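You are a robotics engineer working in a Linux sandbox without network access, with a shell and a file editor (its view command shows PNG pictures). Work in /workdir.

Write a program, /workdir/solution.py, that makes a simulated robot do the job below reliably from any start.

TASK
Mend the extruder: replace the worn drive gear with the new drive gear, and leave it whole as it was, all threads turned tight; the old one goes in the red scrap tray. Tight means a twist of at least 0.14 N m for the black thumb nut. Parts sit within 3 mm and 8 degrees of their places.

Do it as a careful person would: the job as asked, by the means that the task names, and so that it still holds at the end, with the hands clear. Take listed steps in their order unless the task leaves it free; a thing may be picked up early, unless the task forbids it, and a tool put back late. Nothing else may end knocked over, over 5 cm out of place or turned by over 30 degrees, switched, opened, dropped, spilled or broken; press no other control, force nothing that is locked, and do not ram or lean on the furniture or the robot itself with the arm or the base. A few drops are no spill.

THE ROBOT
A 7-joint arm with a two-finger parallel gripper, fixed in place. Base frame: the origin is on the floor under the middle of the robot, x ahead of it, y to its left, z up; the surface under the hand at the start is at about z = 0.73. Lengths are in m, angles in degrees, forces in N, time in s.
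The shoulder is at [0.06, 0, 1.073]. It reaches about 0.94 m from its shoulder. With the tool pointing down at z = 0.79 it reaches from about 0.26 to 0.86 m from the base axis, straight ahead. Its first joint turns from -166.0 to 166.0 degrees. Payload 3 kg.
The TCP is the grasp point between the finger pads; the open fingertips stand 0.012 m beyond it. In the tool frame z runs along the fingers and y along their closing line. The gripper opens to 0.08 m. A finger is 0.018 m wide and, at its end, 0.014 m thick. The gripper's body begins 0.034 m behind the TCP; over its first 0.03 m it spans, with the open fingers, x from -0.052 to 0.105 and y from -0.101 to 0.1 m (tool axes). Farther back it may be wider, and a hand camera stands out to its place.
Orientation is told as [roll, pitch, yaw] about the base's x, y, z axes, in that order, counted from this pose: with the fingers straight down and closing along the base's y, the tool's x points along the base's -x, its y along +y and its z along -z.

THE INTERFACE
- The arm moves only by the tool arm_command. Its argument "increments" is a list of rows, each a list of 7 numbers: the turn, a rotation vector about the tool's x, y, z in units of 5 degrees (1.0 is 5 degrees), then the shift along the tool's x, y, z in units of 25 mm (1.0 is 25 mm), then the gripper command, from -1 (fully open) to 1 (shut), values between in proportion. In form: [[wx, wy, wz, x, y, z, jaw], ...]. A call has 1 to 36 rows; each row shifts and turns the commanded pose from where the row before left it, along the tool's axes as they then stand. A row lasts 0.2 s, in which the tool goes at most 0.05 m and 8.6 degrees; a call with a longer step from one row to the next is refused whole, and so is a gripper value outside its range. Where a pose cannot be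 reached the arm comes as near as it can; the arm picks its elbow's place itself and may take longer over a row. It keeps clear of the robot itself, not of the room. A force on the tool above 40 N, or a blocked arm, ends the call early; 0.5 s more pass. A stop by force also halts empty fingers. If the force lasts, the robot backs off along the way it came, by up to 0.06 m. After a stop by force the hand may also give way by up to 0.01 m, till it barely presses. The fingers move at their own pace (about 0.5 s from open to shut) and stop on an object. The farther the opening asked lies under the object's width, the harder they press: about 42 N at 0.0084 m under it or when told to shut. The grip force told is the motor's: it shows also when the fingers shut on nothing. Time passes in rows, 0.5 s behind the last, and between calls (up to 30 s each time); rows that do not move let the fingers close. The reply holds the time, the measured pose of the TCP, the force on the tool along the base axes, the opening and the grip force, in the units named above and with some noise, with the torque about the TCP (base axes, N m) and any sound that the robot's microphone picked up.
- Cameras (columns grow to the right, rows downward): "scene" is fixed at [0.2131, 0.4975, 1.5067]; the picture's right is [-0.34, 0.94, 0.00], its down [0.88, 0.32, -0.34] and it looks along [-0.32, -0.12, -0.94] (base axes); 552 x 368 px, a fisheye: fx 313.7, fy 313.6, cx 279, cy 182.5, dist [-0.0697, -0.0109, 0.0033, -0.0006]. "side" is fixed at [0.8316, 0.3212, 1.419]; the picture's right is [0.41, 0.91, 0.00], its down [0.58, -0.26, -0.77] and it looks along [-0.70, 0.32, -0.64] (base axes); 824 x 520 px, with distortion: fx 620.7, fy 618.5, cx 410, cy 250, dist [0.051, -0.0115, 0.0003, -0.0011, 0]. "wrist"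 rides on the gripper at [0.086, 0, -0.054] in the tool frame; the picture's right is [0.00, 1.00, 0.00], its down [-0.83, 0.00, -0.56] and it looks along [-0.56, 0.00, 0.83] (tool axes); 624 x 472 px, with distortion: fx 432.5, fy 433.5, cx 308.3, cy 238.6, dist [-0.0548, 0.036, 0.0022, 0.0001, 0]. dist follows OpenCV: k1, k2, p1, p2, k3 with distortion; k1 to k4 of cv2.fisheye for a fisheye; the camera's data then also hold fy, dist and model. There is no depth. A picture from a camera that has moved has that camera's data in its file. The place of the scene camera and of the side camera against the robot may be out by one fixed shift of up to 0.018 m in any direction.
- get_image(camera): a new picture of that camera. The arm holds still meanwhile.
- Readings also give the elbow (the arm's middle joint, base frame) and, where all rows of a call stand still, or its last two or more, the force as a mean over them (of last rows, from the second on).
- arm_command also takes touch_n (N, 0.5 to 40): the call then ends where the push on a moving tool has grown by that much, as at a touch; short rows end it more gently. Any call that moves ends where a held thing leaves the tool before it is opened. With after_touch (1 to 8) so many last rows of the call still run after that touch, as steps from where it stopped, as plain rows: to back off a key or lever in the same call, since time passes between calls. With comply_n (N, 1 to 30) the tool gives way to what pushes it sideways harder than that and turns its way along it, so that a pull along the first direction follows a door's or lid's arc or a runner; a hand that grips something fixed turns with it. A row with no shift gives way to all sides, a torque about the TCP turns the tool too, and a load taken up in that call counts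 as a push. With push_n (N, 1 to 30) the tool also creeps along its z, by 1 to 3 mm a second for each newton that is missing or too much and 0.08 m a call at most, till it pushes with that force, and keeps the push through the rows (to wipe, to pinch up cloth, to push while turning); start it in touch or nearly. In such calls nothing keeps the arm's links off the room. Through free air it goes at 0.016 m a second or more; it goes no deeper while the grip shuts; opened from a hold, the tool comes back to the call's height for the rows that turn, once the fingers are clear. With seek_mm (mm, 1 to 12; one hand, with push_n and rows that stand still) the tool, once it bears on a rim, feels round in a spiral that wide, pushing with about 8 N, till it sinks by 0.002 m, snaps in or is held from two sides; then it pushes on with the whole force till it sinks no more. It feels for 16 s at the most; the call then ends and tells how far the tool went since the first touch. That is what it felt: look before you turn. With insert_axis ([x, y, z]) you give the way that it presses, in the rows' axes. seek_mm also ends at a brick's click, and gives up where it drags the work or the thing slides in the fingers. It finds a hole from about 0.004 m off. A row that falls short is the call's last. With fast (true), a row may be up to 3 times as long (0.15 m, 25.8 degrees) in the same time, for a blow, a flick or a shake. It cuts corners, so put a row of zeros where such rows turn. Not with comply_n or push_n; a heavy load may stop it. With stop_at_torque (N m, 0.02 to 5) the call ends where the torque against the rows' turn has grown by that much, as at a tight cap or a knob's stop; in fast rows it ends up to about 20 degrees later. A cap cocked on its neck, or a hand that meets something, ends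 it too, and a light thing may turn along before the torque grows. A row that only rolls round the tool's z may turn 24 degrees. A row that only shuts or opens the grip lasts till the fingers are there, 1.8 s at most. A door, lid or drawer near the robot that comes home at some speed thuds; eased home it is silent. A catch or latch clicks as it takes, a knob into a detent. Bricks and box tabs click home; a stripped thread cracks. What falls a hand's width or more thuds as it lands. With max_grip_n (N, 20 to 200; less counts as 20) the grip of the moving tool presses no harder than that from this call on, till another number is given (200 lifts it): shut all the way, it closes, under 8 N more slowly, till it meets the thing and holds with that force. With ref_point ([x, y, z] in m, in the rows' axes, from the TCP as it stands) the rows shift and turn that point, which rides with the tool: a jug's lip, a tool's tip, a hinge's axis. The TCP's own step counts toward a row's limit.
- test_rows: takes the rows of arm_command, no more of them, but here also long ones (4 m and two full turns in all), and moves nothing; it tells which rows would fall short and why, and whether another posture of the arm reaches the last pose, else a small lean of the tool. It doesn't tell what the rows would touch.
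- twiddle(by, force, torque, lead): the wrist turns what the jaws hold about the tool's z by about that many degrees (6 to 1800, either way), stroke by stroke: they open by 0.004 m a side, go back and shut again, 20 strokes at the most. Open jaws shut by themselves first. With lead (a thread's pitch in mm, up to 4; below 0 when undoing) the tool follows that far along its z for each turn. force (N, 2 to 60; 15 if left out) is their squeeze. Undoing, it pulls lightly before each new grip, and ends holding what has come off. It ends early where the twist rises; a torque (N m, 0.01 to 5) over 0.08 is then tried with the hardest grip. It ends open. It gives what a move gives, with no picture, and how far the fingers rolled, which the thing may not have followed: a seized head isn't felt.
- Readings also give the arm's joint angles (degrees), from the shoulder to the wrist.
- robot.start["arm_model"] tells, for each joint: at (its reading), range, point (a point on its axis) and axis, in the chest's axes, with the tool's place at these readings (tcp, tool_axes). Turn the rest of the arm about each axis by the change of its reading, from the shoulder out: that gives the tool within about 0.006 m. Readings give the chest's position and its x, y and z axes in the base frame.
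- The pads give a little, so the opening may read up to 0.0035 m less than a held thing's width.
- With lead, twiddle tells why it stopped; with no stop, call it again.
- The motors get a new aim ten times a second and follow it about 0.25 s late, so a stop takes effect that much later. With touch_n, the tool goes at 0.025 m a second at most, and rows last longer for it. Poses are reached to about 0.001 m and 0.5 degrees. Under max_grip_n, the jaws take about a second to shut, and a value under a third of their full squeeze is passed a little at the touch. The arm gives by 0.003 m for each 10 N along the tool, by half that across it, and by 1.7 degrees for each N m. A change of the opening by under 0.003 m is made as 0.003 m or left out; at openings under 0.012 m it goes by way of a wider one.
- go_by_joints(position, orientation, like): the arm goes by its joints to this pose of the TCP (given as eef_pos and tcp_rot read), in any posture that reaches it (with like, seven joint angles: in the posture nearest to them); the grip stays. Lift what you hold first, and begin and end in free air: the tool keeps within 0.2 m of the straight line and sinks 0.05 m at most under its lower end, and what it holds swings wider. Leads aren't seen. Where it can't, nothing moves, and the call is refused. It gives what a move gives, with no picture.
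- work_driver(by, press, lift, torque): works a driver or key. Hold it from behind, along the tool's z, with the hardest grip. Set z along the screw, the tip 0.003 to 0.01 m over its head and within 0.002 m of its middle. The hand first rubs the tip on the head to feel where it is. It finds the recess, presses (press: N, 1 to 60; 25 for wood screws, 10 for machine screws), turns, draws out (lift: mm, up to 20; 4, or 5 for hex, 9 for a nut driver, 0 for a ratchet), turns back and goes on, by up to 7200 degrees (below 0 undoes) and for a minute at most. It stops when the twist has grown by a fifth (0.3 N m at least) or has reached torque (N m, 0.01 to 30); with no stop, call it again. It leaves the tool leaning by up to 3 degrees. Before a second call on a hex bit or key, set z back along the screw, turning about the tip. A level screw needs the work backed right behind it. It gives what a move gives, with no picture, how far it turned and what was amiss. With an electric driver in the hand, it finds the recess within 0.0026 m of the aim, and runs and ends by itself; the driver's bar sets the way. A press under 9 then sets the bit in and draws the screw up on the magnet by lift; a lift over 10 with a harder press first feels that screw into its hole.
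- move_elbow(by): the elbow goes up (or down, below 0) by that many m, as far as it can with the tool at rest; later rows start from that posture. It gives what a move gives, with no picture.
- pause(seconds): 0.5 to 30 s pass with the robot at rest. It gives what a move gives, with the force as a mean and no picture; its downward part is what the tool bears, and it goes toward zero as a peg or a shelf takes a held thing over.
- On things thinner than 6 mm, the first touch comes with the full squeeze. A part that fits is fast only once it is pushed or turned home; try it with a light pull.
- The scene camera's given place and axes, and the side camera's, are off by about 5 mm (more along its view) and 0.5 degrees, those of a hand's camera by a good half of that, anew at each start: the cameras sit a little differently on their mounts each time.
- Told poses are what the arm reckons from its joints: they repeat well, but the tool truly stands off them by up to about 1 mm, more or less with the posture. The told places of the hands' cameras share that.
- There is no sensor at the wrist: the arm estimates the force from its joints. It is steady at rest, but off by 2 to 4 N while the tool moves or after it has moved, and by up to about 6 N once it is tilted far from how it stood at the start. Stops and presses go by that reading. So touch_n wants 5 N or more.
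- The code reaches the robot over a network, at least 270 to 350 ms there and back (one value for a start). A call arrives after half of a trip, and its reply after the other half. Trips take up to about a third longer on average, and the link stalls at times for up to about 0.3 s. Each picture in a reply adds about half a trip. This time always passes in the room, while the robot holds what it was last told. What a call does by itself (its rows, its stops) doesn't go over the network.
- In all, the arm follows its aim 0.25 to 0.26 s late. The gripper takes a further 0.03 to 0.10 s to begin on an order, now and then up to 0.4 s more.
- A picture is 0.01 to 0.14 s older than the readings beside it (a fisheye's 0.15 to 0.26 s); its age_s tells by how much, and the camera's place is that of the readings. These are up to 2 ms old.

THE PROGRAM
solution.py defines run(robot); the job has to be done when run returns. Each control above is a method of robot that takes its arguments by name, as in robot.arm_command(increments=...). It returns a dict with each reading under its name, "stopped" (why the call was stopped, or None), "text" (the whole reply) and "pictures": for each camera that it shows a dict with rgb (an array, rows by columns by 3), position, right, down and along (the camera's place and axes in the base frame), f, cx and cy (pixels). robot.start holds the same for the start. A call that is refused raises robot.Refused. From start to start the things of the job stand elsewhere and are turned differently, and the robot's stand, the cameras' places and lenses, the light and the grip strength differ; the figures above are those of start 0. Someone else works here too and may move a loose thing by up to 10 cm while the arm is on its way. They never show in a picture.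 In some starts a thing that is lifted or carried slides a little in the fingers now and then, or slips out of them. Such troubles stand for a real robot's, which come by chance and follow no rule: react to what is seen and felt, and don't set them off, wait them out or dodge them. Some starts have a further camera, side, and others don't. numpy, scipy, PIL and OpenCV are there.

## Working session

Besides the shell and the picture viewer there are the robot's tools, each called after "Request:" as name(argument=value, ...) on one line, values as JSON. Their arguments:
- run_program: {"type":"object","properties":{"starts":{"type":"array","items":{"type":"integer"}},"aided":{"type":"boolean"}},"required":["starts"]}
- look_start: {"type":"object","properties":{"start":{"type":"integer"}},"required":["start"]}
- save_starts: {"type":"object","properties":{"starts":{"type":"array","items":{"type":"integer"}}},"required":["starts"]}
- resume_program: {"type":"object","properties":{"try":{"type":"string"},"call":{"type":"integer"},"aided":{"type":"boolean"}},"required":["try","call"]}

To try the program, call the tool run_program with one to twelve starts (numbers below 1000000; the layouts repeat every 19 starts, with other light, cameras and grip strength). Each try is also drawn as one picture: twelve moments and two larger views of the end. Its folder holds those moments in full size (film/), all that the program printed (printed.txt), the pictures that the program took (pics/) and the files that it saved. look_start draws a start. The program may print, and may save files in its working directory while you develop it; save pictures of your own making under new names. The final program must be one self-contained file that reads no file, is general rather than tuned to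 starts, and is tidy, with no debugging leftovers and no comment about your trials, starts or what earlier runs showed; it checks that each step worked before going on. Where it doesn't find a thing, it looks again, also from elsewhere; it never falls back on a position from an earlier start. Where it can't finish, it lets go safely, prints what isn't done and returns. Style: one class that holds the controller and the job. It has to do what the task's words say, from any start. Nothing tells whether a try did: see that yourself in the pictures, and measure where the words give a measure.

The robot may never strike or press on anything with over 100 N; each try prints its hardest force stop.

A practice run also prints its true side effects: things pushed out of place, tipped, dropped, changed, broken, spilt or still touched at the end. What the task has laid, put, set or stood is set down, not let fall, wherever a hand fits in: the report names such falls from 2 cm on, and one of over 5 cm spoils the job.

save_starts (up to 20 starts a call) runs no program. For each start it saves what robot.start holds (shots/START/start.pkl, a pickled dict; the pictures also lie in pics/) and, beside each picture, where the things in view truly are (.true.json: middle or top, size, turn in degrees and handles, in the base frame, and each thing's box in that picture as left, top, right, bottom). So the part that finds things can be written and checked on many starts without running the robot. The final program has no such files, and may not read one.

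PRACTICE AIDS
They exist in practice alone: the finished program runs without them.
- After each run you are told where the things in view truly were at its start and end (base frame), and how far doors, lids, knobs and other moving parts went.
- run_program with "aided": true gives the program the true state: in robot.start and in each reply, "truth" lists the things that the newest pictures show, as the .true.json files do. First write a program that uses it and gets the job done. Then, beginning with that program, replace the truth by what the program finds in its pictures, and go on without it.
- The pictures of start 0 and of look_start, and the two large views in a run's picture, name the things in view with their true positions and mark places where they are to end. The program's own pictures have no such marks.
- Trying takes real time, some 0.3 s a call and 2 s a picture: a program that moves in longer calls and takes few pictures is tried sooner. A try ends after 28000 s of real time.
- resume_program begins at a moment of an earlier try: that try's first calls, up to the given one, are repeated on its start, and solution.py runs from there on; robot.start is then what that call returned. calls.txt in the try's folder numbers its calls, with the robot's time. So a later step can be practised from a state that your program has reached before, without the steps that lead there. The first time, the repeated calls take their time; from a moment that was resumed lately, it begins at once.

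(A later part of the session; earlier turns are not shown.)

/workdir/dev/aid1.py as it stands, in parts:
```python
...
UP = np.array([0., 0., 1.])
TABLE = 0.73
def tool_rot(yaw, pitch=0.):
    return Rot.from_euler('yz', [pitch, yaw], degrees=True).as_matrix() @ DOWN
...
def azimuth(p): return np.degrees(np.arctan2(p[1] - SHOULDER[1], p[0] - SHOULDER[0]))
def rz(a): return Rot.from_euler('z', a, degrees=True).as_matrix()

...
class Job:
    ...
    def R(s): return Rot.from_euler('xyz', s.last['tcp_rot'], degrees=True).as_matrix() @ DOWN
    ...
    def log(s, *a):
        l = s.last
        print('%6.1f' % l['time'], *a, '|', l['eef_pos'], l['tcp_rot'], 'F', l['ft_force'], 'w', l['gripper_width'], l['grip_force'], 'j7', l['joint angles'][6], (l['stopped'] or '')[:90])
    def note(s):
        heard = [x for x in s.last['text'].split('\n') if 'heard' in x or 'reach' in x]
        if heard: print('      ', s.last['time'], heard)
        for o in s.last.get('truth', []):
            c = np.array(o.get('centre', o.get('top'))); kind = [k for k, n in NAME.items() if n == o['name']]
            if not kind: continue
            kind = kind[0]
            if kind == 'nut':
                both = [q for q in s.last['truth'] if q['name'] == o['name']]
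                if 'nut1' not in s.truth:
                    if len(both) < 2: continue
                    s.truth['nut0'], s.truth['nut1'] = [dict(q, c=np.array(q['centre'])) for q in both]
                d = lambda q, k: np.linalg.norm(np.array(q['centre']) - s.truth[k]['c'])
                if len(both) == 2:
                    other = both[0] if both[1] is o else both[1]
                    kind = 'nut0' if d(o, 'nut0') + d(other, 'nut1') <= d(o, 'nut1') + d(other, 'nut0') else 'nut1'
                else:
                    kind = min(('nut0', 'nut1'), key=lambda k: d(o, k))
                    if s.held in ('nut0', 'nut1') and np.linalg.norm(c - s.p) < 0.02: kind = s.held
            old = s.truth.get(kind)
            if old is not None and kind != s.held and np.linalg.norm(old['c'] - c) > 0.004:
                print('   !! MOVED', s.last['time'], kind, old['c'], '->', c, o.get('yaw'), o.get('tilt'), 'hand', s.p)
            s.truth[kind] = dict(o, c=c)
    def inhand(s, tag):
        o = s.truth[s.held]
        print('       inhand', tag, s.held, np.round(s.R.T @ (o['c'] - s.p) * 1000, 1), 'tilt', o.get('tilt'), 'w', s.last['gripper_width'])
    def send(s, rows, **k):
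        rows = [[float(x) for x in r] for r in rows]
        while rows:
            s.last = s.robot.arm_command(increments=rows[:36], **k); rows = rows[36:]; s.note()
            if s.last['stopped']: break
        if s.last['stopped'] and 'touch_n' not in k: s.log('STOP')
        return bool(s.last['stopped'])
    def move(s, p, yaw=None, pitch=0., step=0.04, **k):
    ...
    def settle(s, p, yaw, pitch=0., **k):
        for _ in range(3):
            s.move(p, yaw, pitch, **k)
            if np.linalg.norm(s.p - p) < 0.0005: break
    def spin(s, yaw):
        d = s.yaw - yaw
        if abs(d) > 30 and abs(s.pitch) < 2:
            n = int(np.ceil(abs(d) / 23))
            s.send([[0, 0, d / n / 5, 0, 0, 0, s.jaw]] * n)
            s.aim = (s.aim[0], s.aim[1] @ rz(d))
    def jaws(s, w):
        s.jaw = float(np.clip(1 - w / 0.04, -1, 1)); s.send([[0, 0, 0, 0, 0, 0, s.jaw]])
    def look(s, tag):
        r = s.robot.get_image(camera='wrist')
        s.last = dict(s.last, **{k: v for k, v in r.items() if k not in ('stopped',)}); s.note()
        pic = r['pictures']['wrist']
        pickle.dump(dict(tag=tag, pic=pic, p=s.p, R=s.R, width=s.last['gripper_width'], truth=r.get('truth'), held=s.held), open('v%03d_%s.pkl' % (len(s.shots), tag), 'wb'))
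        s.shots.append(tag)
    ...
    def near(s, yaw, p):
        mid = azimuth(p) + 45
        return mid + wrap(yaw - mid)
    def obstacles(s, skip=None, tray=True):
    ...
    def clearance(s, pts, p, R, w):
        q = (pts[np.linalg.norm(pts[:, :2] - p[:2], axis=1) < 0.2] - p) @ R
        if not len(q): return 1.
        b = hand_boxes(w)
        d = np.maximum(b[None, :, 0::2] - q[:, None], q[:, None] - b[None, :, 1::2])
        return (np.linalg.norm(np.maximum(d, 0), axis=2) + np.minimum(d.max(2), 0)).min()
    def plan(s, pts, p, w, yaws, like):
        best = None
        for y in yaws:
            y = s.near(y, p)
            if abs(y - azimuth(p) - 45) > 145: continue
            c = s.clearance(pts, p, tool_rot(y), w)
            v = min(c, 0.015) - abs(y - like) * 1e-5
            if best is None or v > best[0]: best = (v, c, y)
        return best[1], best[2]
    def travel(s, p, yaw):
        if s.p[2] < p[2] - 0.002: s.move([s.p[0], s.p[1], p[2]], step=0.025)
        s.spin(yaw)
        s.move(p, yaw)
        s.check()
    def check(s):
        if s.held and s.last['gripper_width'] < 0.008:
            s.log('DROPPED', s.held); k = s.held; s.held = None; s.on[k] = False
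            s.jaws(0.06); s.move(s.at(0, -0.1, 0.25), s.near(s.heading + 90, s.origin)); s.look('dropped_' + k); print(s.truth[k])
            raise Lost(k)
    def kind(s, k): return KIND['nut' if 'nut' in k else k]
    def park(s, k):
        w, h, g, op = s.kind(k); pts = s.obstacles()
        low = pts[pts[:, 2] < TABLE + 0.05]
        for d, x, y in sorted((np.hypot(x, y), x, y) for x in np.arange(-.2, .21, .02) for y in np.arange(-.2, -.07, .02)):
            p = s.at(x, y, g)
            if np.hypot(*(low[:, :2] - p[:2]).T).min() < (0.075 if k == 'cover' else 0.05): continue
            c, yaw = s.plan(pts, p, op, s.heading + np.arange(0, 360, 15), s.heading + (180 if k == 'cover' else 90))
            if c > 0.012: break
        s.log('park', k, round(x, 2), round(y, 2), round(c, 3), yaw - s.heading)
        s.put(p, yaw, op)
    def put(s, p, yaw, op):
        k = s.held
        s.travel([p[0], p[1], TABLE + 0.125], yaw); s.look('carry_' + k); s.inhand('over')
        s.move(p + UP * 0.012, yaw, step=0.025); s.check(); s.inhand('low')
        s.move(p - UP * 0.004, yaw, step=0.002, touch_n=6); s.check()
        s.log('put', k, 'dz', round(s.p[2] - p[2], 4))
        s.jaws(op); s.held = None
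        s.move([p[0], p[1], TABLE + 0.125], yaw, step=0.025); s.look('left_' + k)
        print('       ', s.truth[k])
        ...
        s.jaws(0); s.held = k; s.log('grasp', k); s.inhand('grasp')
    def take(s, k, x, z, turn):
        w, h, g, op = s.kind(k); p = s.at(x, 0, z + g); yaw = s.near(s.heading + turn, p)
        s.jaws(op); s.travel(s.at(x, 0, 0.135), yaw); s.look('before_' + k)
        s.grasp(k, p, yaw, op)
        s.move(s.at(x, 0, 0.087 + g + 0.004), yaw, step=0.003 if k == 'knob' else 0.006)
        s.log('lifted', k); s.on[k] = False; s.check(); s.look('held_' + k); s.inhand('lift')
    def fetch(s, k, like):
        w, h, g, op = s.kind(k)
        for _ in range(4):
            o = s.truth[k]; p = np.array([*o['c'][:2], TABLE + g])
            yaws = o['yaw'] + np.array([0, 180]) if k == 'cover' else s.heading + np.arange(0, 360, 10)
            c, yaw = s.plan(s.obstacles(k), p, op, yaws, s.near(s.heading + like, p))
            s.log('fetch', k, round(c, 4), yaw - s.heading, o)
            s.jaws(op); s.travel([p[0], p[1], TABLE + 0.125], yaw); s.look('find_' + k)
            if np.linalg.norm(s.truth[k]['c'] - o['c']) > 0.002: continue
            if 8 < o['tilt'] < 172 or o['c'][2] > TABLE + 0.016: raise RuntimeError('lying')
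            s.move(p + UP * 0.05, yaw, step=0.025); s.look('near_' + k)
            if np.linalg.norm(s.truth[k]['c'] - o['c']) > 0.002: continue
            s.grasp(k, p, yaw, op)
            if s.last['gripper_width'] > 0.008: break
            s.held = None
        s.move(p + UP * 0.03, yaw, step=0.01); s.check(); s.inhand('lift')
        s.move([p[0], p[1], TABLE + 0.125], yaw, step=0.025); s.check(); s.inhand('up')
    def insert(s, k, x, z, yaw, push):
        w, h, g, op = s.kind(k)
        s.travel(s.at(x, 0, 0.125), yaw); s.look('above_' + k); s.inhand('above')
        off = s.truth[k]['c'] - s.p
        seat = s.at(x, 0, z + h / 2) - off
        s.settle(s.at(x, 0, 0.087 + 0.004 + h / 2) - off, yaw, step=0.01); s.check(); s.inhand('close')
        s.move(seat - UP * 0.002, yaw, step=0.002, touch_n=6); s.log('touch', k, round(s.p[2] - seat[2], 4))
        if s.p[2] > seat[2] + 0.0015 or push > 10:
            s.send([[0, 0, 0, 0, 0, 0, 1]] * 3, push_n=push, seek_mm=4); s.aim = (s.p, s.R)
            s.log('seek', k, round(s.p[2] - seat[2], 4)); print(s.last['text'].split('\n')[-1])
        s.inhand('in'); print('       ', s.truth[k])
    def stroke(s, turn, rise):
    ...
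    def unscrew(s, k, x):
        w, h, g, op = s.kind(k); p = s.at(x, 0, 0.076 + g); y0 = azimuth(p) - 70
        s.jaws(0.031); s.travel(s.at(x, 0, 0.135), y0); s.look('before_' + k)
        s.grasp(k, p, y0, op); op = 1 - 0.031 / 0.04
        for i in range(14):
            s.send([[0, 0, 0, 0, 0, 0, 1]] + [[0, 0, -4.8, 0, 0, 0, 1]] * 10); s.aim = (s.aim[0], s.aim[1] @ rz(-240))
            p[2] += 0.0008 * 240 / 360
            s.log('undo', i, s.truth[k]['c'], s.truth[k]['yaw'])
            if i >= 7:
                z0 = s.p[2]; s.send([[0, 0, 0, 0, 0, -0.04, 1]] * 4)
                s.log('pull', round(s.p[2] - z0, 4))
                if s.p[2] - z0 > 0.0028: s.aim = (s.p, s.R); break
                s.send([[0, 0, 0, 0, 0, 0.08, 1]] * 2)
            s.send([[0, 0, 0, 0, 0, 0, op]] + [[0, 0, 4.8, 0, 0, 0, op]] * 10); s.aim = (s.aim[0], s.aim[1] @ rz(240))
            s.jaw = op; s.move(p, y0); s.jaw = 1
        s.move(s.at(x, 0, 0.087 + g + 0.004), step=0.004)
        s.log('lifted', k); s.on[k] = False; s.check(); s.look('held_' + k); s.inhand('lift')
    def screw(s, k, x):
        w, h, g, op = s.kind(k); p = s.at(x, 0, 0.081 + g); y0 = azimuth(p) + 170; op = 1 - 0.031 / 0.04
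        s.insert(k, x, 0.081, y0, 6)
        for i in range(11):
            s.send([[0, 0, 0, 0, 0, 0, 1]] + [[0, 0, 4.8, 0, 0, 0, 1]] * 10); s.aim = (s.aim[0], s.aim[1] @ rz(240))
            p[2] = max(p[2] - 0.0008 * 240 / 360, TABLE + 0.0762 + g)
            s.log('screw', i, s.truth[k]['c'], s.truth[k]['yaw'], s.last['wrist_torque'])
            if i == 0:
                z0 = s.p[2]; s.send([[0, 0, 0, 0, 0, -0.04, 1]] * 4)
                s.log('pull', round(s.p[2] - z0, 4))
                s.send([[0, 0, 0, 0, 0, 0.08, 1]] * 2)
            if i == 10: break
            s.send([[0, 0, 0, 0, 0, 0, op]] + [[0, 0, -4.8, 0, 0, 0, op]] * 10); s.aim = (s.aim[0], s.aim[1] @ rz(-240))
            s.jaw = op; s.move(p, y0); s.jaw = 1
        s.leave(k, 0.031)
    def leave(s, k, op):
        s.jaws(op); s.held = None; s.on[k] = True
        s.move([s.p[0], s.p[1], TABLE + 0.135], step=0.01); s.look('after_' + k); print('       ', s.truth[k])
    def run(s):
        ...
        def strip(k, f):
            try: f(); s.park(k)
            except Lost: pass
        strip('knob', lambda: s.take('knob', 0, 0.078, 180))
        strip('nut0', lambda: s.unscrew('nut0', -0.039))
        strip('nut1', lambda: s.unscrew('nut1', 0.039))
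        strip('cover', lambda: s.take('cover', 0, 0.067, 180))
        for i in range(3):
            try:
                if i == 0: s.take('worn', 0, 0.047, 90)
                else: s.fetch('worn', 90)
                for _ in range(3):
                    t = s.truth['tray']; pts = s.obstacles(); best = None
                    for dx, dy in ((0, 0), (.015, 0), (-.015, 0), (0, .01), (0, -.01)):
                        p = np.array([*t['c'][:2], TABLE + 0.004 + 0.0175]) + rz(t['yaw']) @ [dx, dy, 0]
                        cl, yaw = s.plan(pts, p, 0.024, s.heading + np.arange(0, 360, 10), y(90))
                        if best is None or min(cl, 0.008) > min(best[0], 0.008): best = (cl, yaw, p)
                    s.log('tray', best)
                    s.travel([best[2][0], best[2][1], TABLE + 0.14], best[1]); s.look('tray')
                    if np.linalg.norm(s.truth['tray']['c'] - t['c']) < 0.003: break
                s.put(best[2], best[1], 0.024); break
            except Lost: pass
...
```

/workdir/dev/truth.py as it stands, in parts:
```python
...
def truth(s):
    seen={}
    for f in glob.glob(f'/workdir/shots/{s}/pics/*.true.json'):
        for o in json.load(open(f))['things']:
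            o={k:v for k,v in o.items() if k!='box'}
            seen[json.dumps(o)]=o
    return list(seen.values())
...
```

```bash
cd /workdir && python - <<'E'
s=open('dev/aid1.py').read()
s=s.replace("""            kind = kind[0]
""","""            kind = kind[0]
            if kind == 'tray' and 'top' not in o: continue
""")
s=s.replace("""(l['stopped'] or '')[:90])""","""(l['stopped'] or '').replace('the commanded pose is now the measured one','')[:(250 if 'limit' in (l['stopped'] or '') else 70)])""")
s=s.replace("""    def plan(s, pts, p, w, yaws, like):
        best = None
        for y in yaws:
            y = s.near(y, p)
            if abs(y - azimuth(p) - 45) > 145: continue
            c = s.clearance(pts, p, tool_rot(y), w)
            v = min(c, 0.015) - abs(y - like) * 1e-5
            if best is None or v > best[0]: best = (v, c, y)
        return best[1], best[2]
    def travel(s, p, yaw):
        if s.p[2] < p[2] - 0.002: s.move([s.p[0], s.p[1], p[2]], step=0.025)
        s.spin(yaw)
        s.move(p, yaw)
        s.check()
""","""    def reach(s, p, R):
        j = p - 0.207 * R[:, 2] - [0.06, 0, 1.073]; h = j @ R[:, 2]
        return 0.7194 - np.hypot(h, np.linalg.norm(j - h * R[:, 2]) - 0.088)
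    def plan(s, pts, p, w, yaws, like, pitches=(0,)):
        best = (-9, -1, like, 0)
        for t in pitches:
          for y in yaws:
            y = s.near(y, p)
            if abs(y - azimuth(p) - 45) > 145 or s.reach(p, tool_rot(y, t)) < 0.006: continue
            c = s.clearance(pts, p, tool_rot(y, t), w)
            v = min(c, 0.008) - abs(y - like) * 1e-5 - abs(t) * 3e-4
            if v > best[0]: best = (v, c, y, t)
        return best
    def travel(s, p, yaw, pitch=0):
        if s.p[2] < p[2] - 0.002: s.move([s.p[0], s.p[1], p[2]], pitch=s.pitch, step=0.025)
        s.spin(yaw)
        s.move(p, yaw, pitch)
        s.check()
""")
s=s.replace("c, yaw = s.plan(pts, p, op, s.heading + np.arange(0, 360, 15), s.heading + (180 if k == 'cover' else 90))\n            if c > 0.012: break",
 "_, c, yaw, _ = s.plan(pts, p, op, s.heading + np.arange(0, 360, 15), s.heading + (180 if k == 'cover' else 90))\n            if c > 0.012: break")
a=s.index("    def put(s"); b=s.index("    def take(s")
s=s[:a]+"""    def put(s, p, yaw, op, t=0):
        k = s.held
        s.travel([p[0], p[1], TABLE + 0.125], yaw, t); s.look('carry_' + k); s.inhand('over')
        s.move(p + UP * 0.012, yaw, t, step=0.025); s.check(); s.inhand('low')
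        s.move(p - UP * 0.004, yaw, t, step=0.0015, touch_n=6); s.check()
        s.log('put', k, 'dz', round(s.p[2] - p[2], 4))
        s.jaws(op); s.held = None
        s.move([p[0], p[1], TABLE + 0.125], yaw, t, step=0.025); s.look('left_' + k)
        print('       ', s.truth[k]['centre'], s.truth[k]['tilt'])
    def grasp(s, k, p, yaw, op, t=0):
        s.settle(p + UP * 0.024, yaw, t, step=0.025)
        if s.move(p, yaw, t, step=0.005, touch_n=8): s.log('BLOCKED')
        s.jaws(0); s.held = k; s.log('grasp', k); s.inhand('grasp')
"""+s[b:]
a=s.index("            c, yaw = s.plan(s.obstacles(k)"); b=s.index("    def insert(s")
s=s[:a]+"""            _, c, yaw, t = s.plan(s.obstacles(k), p, op, yaws, s.near(s.heading + like, p), (0, 10, -10, 20, -20))
            s.log('fetch', k, round(c, 4), yaw - s.heading, t, o['centre'], o['tilt'])
            s.jaws(op); s.travel([p[0], p[1], TABLE + 0.125], yaw, t); s.look('find_' + k)
            if np.linalg.norm(s.truth[k]['c'] - o['c']) > 0.002: continue
            if 8 < o['tilt'] < 172 or o['c'][2] > TABLE + 0.016: raise RuntimeError('lying')
            s.move(p + UP * 0.05, yaw, t, step=0.025); s.look('near_' + k)
            if np.linalg.norm(s.truth[k]['c'] - o['c']) > 0.002: continue
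            s.grasp(k, p, yaw, op, t)
            if s.last['gripper_width'] > 0.008: break
            s.held = None
        s.move(p + UP * 0.03, yaw, t, step=0.01); s.check(); s.inhand('lift')
        s.move([p[0], p[1], TABLE + 0.125], yaw, t, step=0.025); s.check(); s.inhand('up')
        if t:
            s.put(s.spot(k)[0], s.near(s.heading + 90, s.origin), op, t); s.fetch(k, like)
"""+s[b:]
s=s.replace("    def park(s, k):\n","    def park(s, k):\n        p, yaw = s.spot(k); s.put(p, yaw, s.kind(k)[3])\n    def spot(s, k):\n")
s=s.replace("yaw - s.heading)\n        s.put(p, yaw, op)\n","yaw - s.heading)\n        return p, yaw\n")
a=s.index("                    for dx, dy in ((0, 0)"); b=s.index("            except Lost: pass\n        def build")
s=s[:a]+"""                    for dx, dy in ((0, 0), (.02, 0), (-.02, 0), (0, .012), (0, -.012), (.02, .012), (-.02, .012), (.02, -.012), (-.02, -.012)):
                        p = np.array([*t['c'][:2], TABLE + 0.004 + 0.0175]) + rz(t['yaw']) @ [dx, dy, 0]
                        b = s.plan(pts, p, 0.024, s.heading + np.arange(0, 360, 15), y(90), (0, 10, -10, 18, -18))
                        if best is None or b[0] > best[0] + 0.0005: best = (*b, p)
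                        if best[0] > 0.007: break
                    s.log('tray', np.round(best[:4], 4), best[4])
                    s.travel([best[4][0], best[4][1], TABLE + 0.14], best[2], best[3]); s.look('tray')
                    if np.linalg.norm(s.truth['tray']['c'] - t['c']) < 0.003: break
                s.put(best[4], best[2], 0.024, best[3]); break
"""+s[b:]
s=s.replace("s.send([[0, 0, 0, 0, 0, 0, 1]] + [[0, 0, 4.8, 0, 0, 0, 1]] * 10);","s.send([[0, 0, 0, 0, 0, 0, 1]] + [[0, 0, 4.8, 0, 0, 0, 1]] * 10, **(dict(max_grip_n=45) if i == 7 else {}));")
s=s.replace("        s.leave(k, 0.031)\n","        s.leave(k, 0.031); s.send([[0, 0, 0, 0, 0, 0, s.jaw]], max_grip_n=200)\n")
s=s.replace("print(s.last['text'].split('\\n')[-1])","pass").replace("s.inhand('in'); print('       ', s.truth[k])","s.inhand('in')").replace("s.look('after_' + k); print('       ', s.truth[k])","s.look('after_' + k); print('       ', s.truth[k]['centre'], s.truth[k]['tilt'])")
s=s.replace("            s.log('undo', i, s.truth[k]['c'], s.truth[k]['yaw'])\n","            if i in (0, 8): s.log('undo', i, s.truth[k]['c'], s.truth[k]['yaw'])\n").replace("            s.log('screw', i,","            if i in (0, 8, 9, 10): s.log('screw', i,")
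open('dev/aid1.py','w').write(s)
E
cp dev/aid1.py solution.py; python -c "import solution"
```

```text
(no output)
```

Request:
run_program(starts=[21,22,24,25,26,27,28,29,30,31,35,37], aided=true)

```text
start 21: the program ran to its end; ended at 682 s after 386 calls; force stops 0; side effects: none; picture: runs/014_start21/film.png
truly, at the start (base frame, m): new drive gear middle [0.0, 0.648, 0.739], turned -39.0 degrees; extruder cover middle [0.051, 0.728, 0.801], turned 10.0 degrees; black thumb nut middle [0.012, 0.721, 0.813], turned 10.0 degrees; black thumb nut middle [0.089, 0.735, 0.813], turned 10.0 degrees; feed knob middle [0.051, 0.728, 0.817], turned 10.0 degrees; worn drive gear middle [0.051, 0.728, 0.786], turned 10.0 degrees; red scrap tray top [0.174, 0.779, 0.734], turned -107.0 degrees; blue fuse middle [-0.299, 0.618, 0.749], turned 10.0 degrees; red fuse middle [-0.351, 0.609, 0.749], turned 10.0 degrees; grey relay middle [-0.333, 0.661, 0.753], turned 10.0 degrees; fuse holder middle [-0.334, 0.665, 0.738], turned 10.0 degrees; green terminal plug middle [-0.343, 0.714, 0.748], turned 10.0 degrees
truly, at the end (base frame, m): new drive gear middle [0.051, 0.728, 0.786], turned -39.0 degrees; extruder cover middle [0.051, 0.729, 0.801], turned 10.0 degrees; black thumb nut middle [0.012, 0.721, 0.813], turned -119.0 degrees; black thumb nut middle [0.089, 0.735, 0.813], turned -16.0 degrees; feed knob middle [0.051, 0.728, 0.817], turned 10.0 degrees; worn drive gear middle [0.188, 0.776, 0.743], turned 70.0 degrees; red scrap tray top [0.174, 0.779, 0.734], turned -107.0 degrees; red scrap tray middle [0.174, 0.779, 0.742], turned -107.0 degrees; extruder leaflet middle [-0.033, 0.943, 0.863], turned 9.0 degrees; blue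 fuse middle [-0.299, 0.618, 0.749], turned 10.0 degrees; grey relay middle [-0.333, 0.661, 0.753], turned 10.0 degrees; fuse holder middle [-0.334, 0.665, 0.738], turned 10.0 degrees
53.6 touch nut1 0.004 | [0.0893, 0.7346, 0.8298] [0.0, 0.0, -102.2] F [-1.0, -0.3, 0.5] w 0.0186 39.9 j7 -159.1 stopped in row 5: the force on the tool changed by as much as was aske
 558.5 STOP | [0.0888, 0.7336, 0.8252] [0.0, -0.3, -102.2] F [-0.6, -0.2, 0.3] w 0.0186 40.1 j7 -159.0 stopped in row 3: it sank and bears again, or is held from two sides; 
 558.5 seek nut1 -0.0006 | [0.0888, 0.7336, 0.8252] [0.0, -0.3, -102.2] F [-0.6, -0.2, 0.3] w 0.0186 40.1 j7 -159.0 stopped in row 3: it sank and bears again, or is held from two sides; 
       inhand in nut1 [ 1.4 -0.1  7.2] tilt 0 w 0.0186
 561.5 screw 0 [0.089 0.735 0.817] 135.0 [-0.11, 0.12, 0.06] | [0.0892, 0.7345, 0.8249] [0.0, 0.2, 18.2] F [0.2, 3.0, -2.7] w 0.0186 40.3 j7 59.2 
 563.1 pull 0.0001 | [0.0892, 0.7345, 0.825] [0.0, 0.2, 18.2] F [0.5, 7.7, -9.2] w 0.0186 39.4 j7 59.2 
 625.9 screw 8 [0.089 0.735 0.813] 14.0 [0.09, 0.3, 0.06] | [0.0877, 0.7339, 0.821] [-0.3, 0.1, 17.8] F [-1.0, -10.2, 1.8] w 0.0189 39.9 j7 61.7 
 633.7 screw 9 [0.089 0.735 0.813] -15.0 [0.1, 0.08, 0.07] | [0.0902, 0.7347, 0.8197] [-0.2, 0.1, 17.6] F [1.4, -2.9, -1.0] w 0.0189 40.6 j7 61.7 
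 641.3 screw 10 [0.089 0.735 0.813] -16.0 [-0.1, 0.31, 0.1] | [0.0905, 0.7348, 0.8205] [-0.3, -0.4, 17.6] F [4.1, -1.2, -2.0] w 0.0189 39.8 j7 62.0 
        [0.089, 0.735, 0.813] 0
 645.7 fetch knob 0.0224 90.0 0 [0.068, 0.63, 0.739] 0 | [0.0889, 0.7348, 0.8647] [-0.1, -0.2, 17.9] F [0.9, -1.4, -4.6] w 0.031 0.0 j7 62.2 
 658.4 grasp knob | [0.0677, 0.6304, 0.7437] [0.1, 0.0, 100.0] F [-0.3, 0.2, -0.4] w 0.023 40.1 j7 -12.4 
       inhand grasp knob [ 0.4 -0.2  4.7] tilt 0 w 0.023
       inhand lift knob [-0.3 -0.4  5. ] tilt 0 w 0.023
       inhand up knob [0.8 0.1 4.9] tilt 0 w 0.023
       inhand above knob [1.7 0.1 5.4] tilt 1 w 0.023
       inhand close knob [ 0.9 -1.1  4.6] tilt 1 w 0.023
 670.7 touch knob 0.0088 | [0.0486, 0.7279, 0.8307] [-0.2, 0.1, -170.0] F [0.3, -1.1, -0.6] w 0.023 39.9 j7 -92.2 stopped in row 6: the force on the tool changed by as much as was aske
       674.7 ['heard: snap']
 674.7 STOP | [0.0497, 0.727, 0.8217] [-0.1, 0.2, -170.1] F [1.0, 0.6, -0.9] w 0.023 39.7 j7 -91.8 stopped in row 3: it sank and bears again, or is held from two sides; 
 674.7 seek knob -0.0002 | [0.0497, 0.727, 0.8217] [-0.1, 0.2, -170.1] F [1.0, 0.6, -0.9] w 0.023 39.7 j7 -91.8 stopped in row 3: it sank and bears again, or is held from two sides; 
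       inhand in knob [ 1.4 -0.8  4.7] tilt 0 w 0.023
        [0.051, 0.728, 0.817] 0

start 22: the program ran to its end; ended at 680 s after 384 calls; force stops 0; side effects: none; picture: runs/014_start22/film.png
truly, at the start (base frame, m): new drive gear middle [0.039, 0.678, 0.739], turned 26.0 degrees; extruder cover middle [0.251, 0.675, 0.801], turned -5.0 degrees; black thumb nut middle [0.212, 0.679, 0.813], turned -5.0 degrees; black thumb nut middle [0.289, 0.672, 0.813], turned -5.0 degrees; feed knob middle [0.251, 0.675, 0.817], turned -5.0 degrees; worn drive gear middle [0.251, 0.675, 0.786], turned -5.0 degrees; red scrap tray top [0.18, 0.582, 0.734], turned 176.0 degrees
truly, at the end (base frame, m): new drive gear middle [0.251, 0.675, 0.786], turned 26.0 degrees; extruder cover middle [0.251, 0.676, 0.801], turned -5.0 degrees; black thumb nut middle [0.212, 0.679, 0.813], turned 132.0 degrees; black thumb nut middle [0.289, 0.672, 0.813], turned -30.0 degrees; feed knob middle [0.251, 0.675, 0.817], turned -5.0 degrees; worn drive gear middle [0.18, 0.582, 0.743], turned -5.0 degrees; red scrap tray top [0.18, 0.583, 0.734], turned 176.0 degrees; red scrap tray middle [0.18, 0.583, 0.742], turned 176.0 degrees; extruder leaflet middle [0.204, 0.861, 0.863], turned 7.0 degrees; grey relay middle [-0.138, 0.711, 0.753], turned -5.0 degrees; fuse holder middle [-0.138, 0.715, 0.738], turned -5.0 degrees
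0.1, 84.8] F [0.9, -0.9, -1.7] w 0.0599 0.0 j7 -5.9 
 541.5 grasp nut1 | [0.2757, 0.5117, 0.7441] [0.0, 0.0, 84.8] F [1.4, -0.2, 0.9] w 0.0184 52.1 j7 -0.9 
       inhand grasp nut1 [-0.3 -0.3  7.1] tilt 0 w 0.0184
       inhand lift nut1 [0.2 0.5 6.6] tilt 0 w 0.0184
       inhand up nut1 [-0.1  0.3  6.9] tilt 0 w 0.0184
       inhand above nut1 [-0.9 -0.2  7.6] tilt 0 w 0.0184
       inhand close nut1 [-0.4 -0.1  7.3] tilt 0 w 0.0184
 552.6 touch nut1 -0.0006 | [0.2892, 0.6724, 0.825] [0.2, 0.2, -118.8] F [0.9, 0.1, 2.2] w 0.0184 52.1 j7 -148.5 
       inhand in nut1 [-0.5 -0.   7. ] tilt 0 w 0.0184
 555.7 screw 0 [0.289 0.672 0.817] 118.0 [0.19, 0.11, 0.12] | [0.289, 0.6721, 0.8244] [0.0, -0.1, 0.9] F [-1.4, -3.0, 3.7] w 0.0184 52.8 j7 70.8 
 557.4 pull 0.0 | [0.2891, 0.6721, 0.8244] [0.0, -0.1, 1.0] F [-0.9, 0.9, -5.0] w 0.0184 52.1 j7 70.7 
 624.6 screw 8 [0.289 0.672 0.813] 0.0 [0.18, -0.03, 0.08] | [0.2893, 0.6719, 0.8203] [0.0, 0.0, 1.2] F [1.6, 3.1, -0.2] w 0.019 40.9 j7 71.0 
 632.5 screw 9 [0.289 0.672 0.813] -29.0 [0.2, -0.07, 0.06] | [0.2898, 0.6721, 0.82] [0.1, 0.2, 1.2] F [1.1, -1.3, 1.1] w 0.0188 42.3 j7 71.0 
 640.4 screw 10 [0.289 0.672 0.813] -30.0 [0.1, 0.28, 0.22] | [0.2898, 0.6721, 0.82] [0.1, 0.1, 1.3] F [2.0, -0.3, -0.5] w 0.0188 40.6 j7 71.2 
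        [0.289, 0.672, 0.813] 0
 645.1 fetch knob 0.0214 89.99999999999999 0 [0.303, 0.572, 0.739] 0 | [0.2896, 0.6717, 0.8648] [0.0, 0.0, 1.2] F [1.2, -0.4, -1.8] w 0.0308 0.1 j7 71.2 
 657.1 grasp knob | [0.3033, 0.5717, 0.7441] [-0.2, 0.0, 84.9] F [0.4, -0.5, 1.3] w 0.023 52.4 j7 -5.7 
       inhand grasp knob [-0.3  0.3  5.1] tilt 0 w 0.023
       inhand lift knob [0.1 0.3 5. ] tilt 0 w 0.023
       inhand up knob [-0.6 -0.2  4.9] tilt 0 w 0.023
       inhand above knob [-0.6  0.7  5.9] tilt 0 w 0.023
       inhand close knob [ 0.3 -0.1  5.9] tilt 0 w 0.023
 669.5 touch knob 0.0079 | [0.2511, 0.6757, 0.8303] [0.0, 0.1, 174.8] F [0.7, 0.2, 1.0] w 0.023 51.7 j7 -83.5 stopped in row 6: the force on the tool changed by as much as was aske
       672.5 ['heard: snap']
 672.5 STOP | [0.2503, 0.6755, 0.8221] [-0.2, 0.2, 174.7] F [1.3, 0.4, 2.5] w 0.023 52.3 j7 -83.1 stopped in row 3: it sank and bears again, or is held from two sides; 
 672.5 seek knob -0.0003 | [0.2503, 0.6755, 0.8221] [-0.2, 0.2, 174.7] F [1.3, 0.4, 2.5] w 0.023 52.3 j7 -83.1 stopped in row 3: it sank and bears again, or is held from two sides; 
       inhand in knob [0.7 0.5 5.1] tilt 0 w 0.023
        [0.251, 0.675, 0.817] 0

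start 24: the program ran to its end; ended at 631 s after 351 calls; force stops 1, the hardest at 40 N; side effects: none; picture: runs/014_start24/film.png
truly, at the start (base frame, m): new drive gear middle [0.137, 0.541, 0.739], turned 173.0 degrees; extruder cover middle [0.16, 0.733, 0.801], turned 8.0 degrees; black thumb nut middle [0.122, 0.728, 0.813], turned 8.0 degrees; black thumb nut middle [0.199, 0.739, 0.813], turned 8.0 degrees; feed knob middle [0.16, 0.733, 0.817], turned 8.0 degrees; worn drive gear middle [0.16, 0.733, 0.786], turned 8.0 degrees; red scrap tray top [0.256, 0.671, 0.734], turned 62.0 degrees; red scrap tray middle [0.256, 0.671, 0.742], turned 62.0 degrees
truly, at the end (base frame, m): new drive gear middle [0.16, 0.734, 0.786], turned 173.0 degrees; extruder cover middle [0.16, 0.734, 0.801], turned 8.0 degrees; black thumb nut middle [0.122, 0.728, 0.813], turned -4.0 degrees; black thumb nut middle [0.199, 0.739, 0.813], turned -21.0 degrees; feed knob middle [0.16, 0.733, 0.817], turned 8.0 degrees; worn drive gear middle [0.256, 0.671, 0.743], turned 38.0 degrees; red scrap tray top [0.256, 0.671, 0.734], turned 62.0 degrees; red scrap tray middle [0.256, 0.671, 0.742], turned 62.0 degrees; extruder leaflet middle [0.246, 0.936, 0.863], turned 2.0 degrees; blue fuse middle [-0.194, 0.638, 0.749], turned 8.0 degrees; grey relay middle [-0.227, 0.682, 0.753], turned 8.0 degrees; fuse holder middle [-0.227, 0.686, 0.738], turned 8.0 degrees
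86
 500.1 touch nut1 0.0043 | [0.1989, 0.7389, 0.8296] [0.1, 0.1, -110.7] F [-2.2, -1.3, 1.1] w 0.0186 40.5 j7 -156.4 stopped in row 6: the force on the tool changed by as much as was aske
 505.2 STOP | [0.1985, 0.738, 0.825] [0.0, -0.1, -110.7] F [-2.1, -0.8, 1.8] w 0.0186 40.0 j7 -156.4 stopped in row 3: it sank and bears again, or is held from two sides; 
 505.2 seek nut1 -0.0003 | [0.1985, 0.738, 0.825] [0.0, -0.1, -110.7] F [-2.1, -0.8, 1.8] w 0.0186 40.0 j7 -156.4 stopped in row 3: it sank and bears again, or is held from two sides; 
       inhand in nut1 [1.1 0.1 7. ] tilt 0 w 0.0186
 508.2 screw 0 [0.199 0.739 0.817] 130.0 [0.2, -0.36, 0.02] | [0.1991, 0.7383, 0.8246] [0.2, 0.1, 9.3] F [0.0, 2.6, -3.7] w 0.0186 40.0 j7 65.1 
 509.9 pull 0.0 | [0.1991, 0.7383, 0.8246] [-0.1, 0.2, 9.3] F [0.5, 7.7, -10.1] w 0.0186 40.3 j7 65.2 
 575.1 screw 8 [0.199 0.739 0.813] 11.0 [-0.05, -0.33, -0.06] | [0.1985, 0.7385, 0.82] [0.0, -0.1, 9.5] F [0.1, 2.4, -0.1] w 0.019 40.4 j7 66.1 
 583.3 screw 9 [0.199 0.739 0.813] -20.0 [0.05, -0.19, 0.1] | [0.1994, 0.7386, 0.8204] [0.0, -0.1, 9.5] F [-1.5, -0.4, -0.3] w 0.0186 40.1 j7 65.5 
 590.9 screw 10 [0.199 0.739 0.813] -21.0 [-0.24, -0.3, 0.13] | [0.1991, 0.7387, 0.8202] [0.0, -0.1, 9.6] F [-2.3, -0.8, 1.2] w 0.019 39.4 j7 66.2 
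        [0.199, 0.739, 0.813] 0
 595.5 fetch knob 0.0149 90.0 0 [0.135, 0.629, 0.739] 0 | [0.1984, 0.7386, 0.8652] [0.0, -0.1, 9.5] F [-0.7, -1.0, -1.8] w 0.0308 0.0 j7 65.7 
 607.2 grasp knob | [0.135, 0.6293, 0.7436] [0.0, -0.1, 98.4] F [0.0, 1.4, -1.6] w 0.0232 39.8 j7 -9.8 
       inhand grasp knob [0.3 0.  4.6] tilt 0 w 0.0232
       inhand lift knob [-0.4  0.2  5.2] tilt 0 w 0.0232
       inhand up knob [ 0.  -0.4  5.3] tilt 0 w 0.0232
       inhand above knob [ 0.1 -0.2  5.2] tilt 0 w 0.0232
       inhand close knob [0.6 0.2 5.3] tilt 0 w 0.0232
 618.4 touch knob 0.0012 | [0.16, 0.7334, 0.8229] [-0.1, 0.0, -171.8] F [-1.0, -0.4, -0.3] w 0.0232 40.3 j7 -95.5 stopped in row 8: the force on the tool changed by as much as was aske
       623.6 ['heard: snap']
 623.6 STOP | [0.1599, 0.7333, 0.8217] [-0.4, 0.1, -171.8] F [-0.9, -0.3, -1.0] w 0.0232 39.8 j7 -95.3 stopped in row 3: it sank and bears again, or is held from two sides; 
 623.6 seek knob 0.0 | [0.1599, 0.7333, 0.8217] [-0.4, 0.1, -171.8] F [-0.9, -0.3, -1.0] w 0.0232 39.8 j7 -95.3 stopped in row 3: it sank and bears again, or is held from two sides; 
       inhand in knob [0.  0.3 4.7] tilt 0 w 0.0232
        [0.16, 0.733, 0.817] 0

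start 25: the program ran to its end; ended at 297 s after 172 calls; force stops 2, the hardest at 50 N; side effects: none; picture: runs/014_start25/film.png
truly, at the start (base frame, m): new drive gear middle [0.184, 0.721, 0.739], turned 88.0 degrees; extruder cover middle [0.077, 0.737, 0.801], turned 9.0 degrees; black thumb nut middle [0.039, 0.731, 0.813], turned 9.0 degrees; black thumb nut middle [0.116, 0.744, 0.813], turned 9.0 degrees; feed knob middle [0.077, 0.737, 0.817], turned 9.0 degrees; worn drive gear middle [0.077, 0.737, 0.786], turned 9.0 degrees; red scrap tray top [0.086, 0.631, 0.734], turned 53.0 degrees
truly, at the end (base frame, m): new drive gear middle [0.184, 0.721, 0.739], turned 88.0 degrees; extruder cover middle [0.078, 0.738, 0.801], turned 9.0 degrees; black thumb nut middle [0.211, 0.659, 0.737], turned -154.0 degrees; black thumb nut middle [0.182, 0.593, 0.737], turned -145.0 degrees; feed knob middle [-0.029, 0.639, 0.739], turned -80.0 degrees; worn drive gear middle [0.077, 0.737, 0.786], turned 9.0 degrees; red scrap tray top [0.086, 0.631, 0.734], turned 53.0 degrees; red scrap tray middle [0.086, 0.631, 0.742], turned 53.0 degrees; extruder leaflet middle [0.173, 0.945, 0.863], turned 19.0 degrees; green terminal plug middle [-0.316, 0.728, 0.748], turned 9.0 degrees; fuse holder middle [-0.308, 0.678, 0.738], turned 9.0 degrees
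277] [-0.1, -0.3, -171.0] F [-1.5, 4.5, -1.6] w 0.0043 39.9 j7 -84.0 stopped in row 5: the held thing left the tool; 
 267.7 DROPPED cover | [0.0773, 0.7373, 0.8277] [-0.1, -0.3, -171.0] F [-1.5, 4.5, -1.6] w 0.0043 39.9 j7 -84.0 stopped in row 5: the held thing left the tool; 
{'name': 'extruder cover', 'centre': [0.078, 0.737, 0.801], 'size': [0.096, 0.026, 0.009], 'yaw': 9.0, 'tilt': 0, 'foot_top_z': [0.797, 0.806], 'c': array([0.078, 0.737, 0.801])}
 281.0 BLOCKED | [0.0774, 0.7376, 0.8182] [0.0, 0.0, 98.7] F [-1.7, 1.7, 1.8] w 0.0242 0.0 j7 1.0 stopped in row 3: the force on the tool changed by as much as was aske
 282.2 grasp worn | [0.0775, 0.7376, 0.8184] [0.0, 0.0, 98.7] F [-1.6, 1.8, 1.8] w 0.0046 40.1 j7 1.0 
       inhand grasp worn [ 0.5  0.6 32.4] tilt 0 w 0.0046
 284.2 STOP | [0.0775, 0.7376, 0.8184] [0.0, -0.1, 99.2] F [-1.8, 9.1, 1.2] w 0.0046 40.3 j7 0.6 stopped in row 4: the force on the tool passed its limit at 42 N (the readings are from after the stop); 
 284.2 lifted worn | [0.0775, 0.7376, 0.8184] [0.0, -0.1, 99.2] F [-1.8, 9.1, 1.2] w 0.0046 40.3 j7 0.6 stopped in row 4: the force on the tool passed its limit at 42 N (the readings are from after the stop); 
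 284.2 DROPPED worn | [0.0775, 0.7376, 0.8184] [0.0, -0.1, 99.2] F [-1.8, 9.1, 1.2] w 0.0046 40.3 j7 0.6 stopped in row 4: the force on the tool passed its limit at 42 N (the readings are from after the stop); 
 291.4 STOP | [0.0776, 0.7375, 0.8196] [-0.1, -0.2, 99.2] F [-1.0, 5.6, 0.1] w 0.045 0.1 j7 0.6 stopped in row 2: the force on the tool passed its limit at 50 N (the readings are from after the stop); 
{'name': 'worn drive gear', 'centre': [0.077, 0.737, 0.786], 'size': [0.014, 0.014, 0.019], 'yaw': 9.0, 'tilt': 0, 'foot_top_z': [0.777, 0.796], 'c': array([0.077, 0.737, 0.786])}
 291.4 fetch worn -0.0109 90.0 -20 [0.077, 0.737, 0.786] 0 | [0.0776, 0.7375, 0.8196] [-0.1, -0.2, 99.2] F [-1.0, 5.6, 0.1] w 0.045 0.1 j7 0.6 stopped in row 2: the force on the tool passed its limit at 50 N (the readings are from after the stop); 
Traceback (most recent call last):
  File "solution.py", line 314, in run
    try: Job(robot).run()
         ~~~~~~~~~~~~~~^^
  File "solution.py", line 289, in run
    else: s.fetch('worn', 90)
          ~~~~~~~^^^^^^^^^^^^
  File "solution.py", line 203, in fetch
    if 8 < o['tilt'] < 172 or o['c'][2] > TABLE + 0.016: raise RuntimeError('lying')
                                                         ^^^^^^^^^^^^^^^^^^^^^^^^^^^
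RuntimeError: lying

start 26: the program ran to its end; ended at 14 s after 12 calls; force stops 0; side effects: none; picture: runs/014_start26/film.png
truly, at the start (base frame, m): new drive gear middle [0.029, 0.687, 0.739], turned -155.0 degrees; extruder cover middle [0.19, 0.741, 0.801], turned -1.0 degrees; black thumb nut middle [0.151, 0.742, 0.813], turned -1.0 degrees; black thumb nut middle [0.229, 0.741, 0.813], turned -1.0 degrees; feed knob middle [0.19, 0.741, 0.817], turned -1.0 degrees; worn drive gear middle [0.19, 0.741, 0.786], turned -1.0 degrees; red scrap tray top [0.316, 0.761, 0.734], turned 125.0 degrees
truly, at the end (base frame, m): new drive gear middle [0.029, 0.687, 0.739], turned -155.0 degrees; extruder cover middle [0.19, 0.741, 0.801], turned -1.0 degrees; black thumb nut middle [0.151, 0.742, 0.813], turned -1.0 degrees; black thumb nut middle [0.229, 0.741, 0.813], turned -1.0 degrees; feed knob middle [0.19, 0.741, 0.817], turned -1.0 degrees; worn drive gear middle [0.19, 0.741, 0.786], turned -1.0 degrees; red scrap tray top [0.316, 0.761, 0.734], turned 125.0 degrees; blue fuse middle [-0.175, 0.702, 0.749], turned -1.0 degrees
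       7.1 ["out of reach, approached as far as the arm can: row 3 (row 3: the arm would meet the robot's body; short by 0.01 m and 1.0 degrees)"]
       9.3 ["out of reach, approached as far as the arm can: row 3 (row 3: the arm would meet the robot's body; short by 0.038 m and 2.0 degrees)"]
       10.9 ["out of reach, approached as far as the arm can: row 2 (row 2: the arm would meet the robot's body; short by 0.039 m and 2.0 degrees)"]
       12.4 ["out of reach, approached as far as the arm can: row 1 (row 1: the arm would meet the robot's body; short by 0.036 m and 1.0 degrees)"]
       13.8 ["out of reach, approached as far as the arm can: row 1 (row 1: the arm would meet the robot's body; short by 0.0 m and 16.0 degrees)"]
Traceback (most recent call last):
  File "solution.py", line 314, in run
    try: Job(robot).run()
         ~~~~~~~~~~~~~~^^
  File "solution.py", line 276, in run
    s.spin(y(t)); s.move(s.at(0, 0, z), y(t)); s.look('cal')
                  ~~~~~~^^^^^^^^^^^^^^^^^^^^^
  File "solution.py", line 90, in move
    stopped = s.send(rows, **k)
  File "solution.py", line 78, in send
    s.last = s.robot.arm_command(increments=rows[:36], **k); rows = rows[36:]; s.note()
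             ~~~~~~~~~~~~~~~~~~~^^^^^^^^^^^^^^^^^^^^^^^^^^^
Refused: row 1 steps farther than a row can; nothing moved

start 27: the program ran to its end; ended at 653 s after 375 calls; force stops 0; side effects: none; picture: runs/014_start27/film.png
truly, at the start (base frame, m): new drive gear middle [0.086, 0.712, 0.739], turned -150.0 degrees; extruder cover middle [0.173, 0.768, 0.801], turned 1.0 degrees; black thumb nut middle [0.134, 0.767, 0.813], turned 1.0 degrees; black thumb nut middle [0.212, 0.769, 0.813], turned 1.0 degrees; feed knob middle [0.173, 0.768, 0.817], turned 1.0 degrees; worn drive gear middle [0.173, 0.768, 0.786], turned 1.0 degrees; red scrap tray top [0.235, 0.838, 0.734], turned 0.0 degrees; blue fuse middle [-0.19, 0.713, 0.749], turned 1.0 degrees; red fuse middle [-0.242, 0.712, 0.749], turned 1.0 degrees; grey relay middle [-0.217, 0.761, 0.753], turned 1.0 degrees; fuse holder middle [-0.217, 0.765, 0.738], turned 1.0 degrees
truly, at the end (base frame, m): new drive gear middle [0.173, 0.768, 0.786], turned 111.0 degrees; extruder cover middle [0.173, 0.769, 0.801], turned 1.0 degrees; black thumb nut middle [0.134, 0.767, 0.813], turned -14.0 degrees; black thumb nut middle [0.212, 0.769, 0.813], turned -30.0 degrees; feed knob middle [0.173, 0.768, 0.817], turned 2.0 degrees; worn drive gear middle [0.214, 0.836, 0.743], turned 1.0 degrees; red scrap tray top [0.235, 0.838, 0.734], turned 0.0 degrees; red scrap tray middle [0.235, 0.838, 0.742], turned 0.0 degrees; extruder leaflet middle [0.18, 0.994, 0.863], turned 1.0 degrees; blue fuse middle [-0.19, 0.713, 0.749], turned 1.0 degrees; grey relay middle [-0.217, 0.761, 0.753], turned 1.0 degrees; fuse holder middle [-0.217, 0.765, 0.738], turned 1.0 degrees
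.2, 14.5] F [0.0, -0.3, -0.4] w 0.0306 0.1 j7 58.6 
 515.6 grasp nut1 | [0.0938, 0.6474, 0.7433] [0.1, 0.0, 91.2] F [1.3, -0.2, 1.5] w 0.0186 46.9 j7 -16.8 
       inhand grasp nut1 [ 0.4 -0.2  6.3] tilt 0 w 0.0186
       inhand lift nut1 [ 0.5 -0.4  6.4] tilt 0 w 0.0186
       inhand up nut1 [ 0.5 -0.3  6. ] tilt 0 w 0.0186
       inhand above nut1 [0.  0.3 6.5] tilt 0 w 0.0186
       inhand close nut1 [ 0.8 -0.1  6.7] tilt 0 w 0.0186
 528.4 touch nut1 -0.0002 | [0.2113, 0.7688, 0.8243] [0.0, 0.0, -110.9] F [0.2, -0.5, 2.3] w 0.0186 47.4 j7 -166.9 stopped in row 7: the force on the tool changed by as much as was aske
       inhand in nut1 [0.4 0.6 6.3] tilt 0 w 0.0186
 531.4 screw 0 [0.212 0.769 0.817] 124.0 [-0.24, 0.11, -0.18] | [0.2121, 0.7693, 0.8237] [0.1, -0.1, 8.6] F [-1.2, 2.6, 0.6] w 0.0186 46.9 j7 60.4 
 533.0 pull 0.0 | [0.2121, 0.7692, 0.8237] [0.1, -0.2, 8.6] F [-0.2, 8.2, -6.7] w 0.0186 46.6 j7 60.4 
 596.9 screw 8 [0.212 0.769 0.813] 2.0 [-0.11, 0.09, -0.34] | [0.2118, 0.7693, 0.8198] [0.3, 0.0, 8.8] F [2.3, 2.9, 0.0] w 0.0188 48.0 j7 62.2 
 604.4 screw 9 [0.212 0.769 0.813] -29.0 [-0.26, -0.03, -0.14] | [0.2112, 0.7691, 0.8204] [0.4, 0.0, 8.8] F [-0.9, 4.1, 0.4] w 0.0188 47.2 j7 62.1 
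 611.9 screw 10 [0.212 0.769 0.813] -30.0 [-0.26, 0.14, -0.04] | [0.2108, 0.7691, 0.8209] [0.2, 0.1, 8.9] F [-1.5, -0.3, 0.0] w 0.019 47.2 j7 61.8 
        [0.212, 0.769, 0.813] 0
 616.3 fetch knob 0.022 90.0 0 [0.175, 0.669, 0.739] 0 | [0.2128, 0.7689, 0.8654] [0.2, 0.1, 8.8] F [-0.3, 0.2, 0.5] w 0.031 0.2 j7 62.1 
 629.9 grasp knob | [0.1753, 0.6688, 0.7437] [0.0, 0.3, 90.9] F [-1.3, 1.0, 1.9] w 0.023 46.9 j7 -16.7 
       inhand grasp knob [-0.2 -0.7  4.7] tilt 0 w 0.023
       inhand lift knob [-0.1 -0.7  5.3] tilt 0 w 0.023
       inhand up knob [-0.3 -0.2  5.6] tilt 0 w 0.023
       inhand above knob [0.5 0.2 5.5] tilt 0 w 0.023
       inhand close knob [0.1 0.2 5. ] tilt 0 w 0.023
 641.5 touch knob 0.001 | [0.1729, 0.7685, 0.823] [0.1, 0.1, -178.7] F [-1.3, -1.4, 5.0] w 0.023 47.0 j7 -96.5 
       645.8 ['heard: snap']
 645.8 STOP | [0.1731, 0.7683, 0.8219] [-0.4, 0.2, -178.8] F [0.8, 0.7, -1.0] w 0.023 47.1 j7 -96.2 stopped in row 3: it sank and bears again, or is held from two sides; 
 645.8 seek knob -0.0001 | [0.1731, 0.7683, 0.8219] [-0.4, 0.2, -178.8] F [0.8, 0.7, -1.0] w 0.023 47.1 j7 -96.2 stopped in row 3: it sank and bears again, or is held from two sides; 
       inhand in knob [-0.1  0.3  4.9] tilt 0 w 0.023
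        [0.173, 0.768, 0.817] 0

start 28: the program ran to its end; ended at 632 s after 360 calls; force stops 0; side effects: none; picture: runs/014_start28/film.png
truly, at the start (base frame, m): new drive gear middle [0.232, 0.476, 0.739], turned 73.0 degrees; extruder cover middle [0.265, 0.593, 0.801], turned -4.0 degrees; black thumb nut middle [0.226, 0.596, 0.813], turned -4.0 degrees; black thumb nut middle [0.304, 0.591, 0.813], turned -4.0 degrees; feed knob middle [0.265, 0.593, 0.817], turned -4.0 degrees; worn drive gear middle [0.265, 0.593, 0.786], turned -4.0 degrees; red scrap tray top [0.383, 0.603, 0.734], turned 175.0 degrees; blue fuse middle [-0.101, 0.57, 0.749], turned -4.0 degrees; red fuse middle [-0.153, 0.573, 0.749], turned -4.0 degrees; grey relay middle [-0.124, 0.619, 0.753], turned -4.0 degrees; fuse holder middle [-0.124, 0.623, 0.738], turned -4.0 degrees
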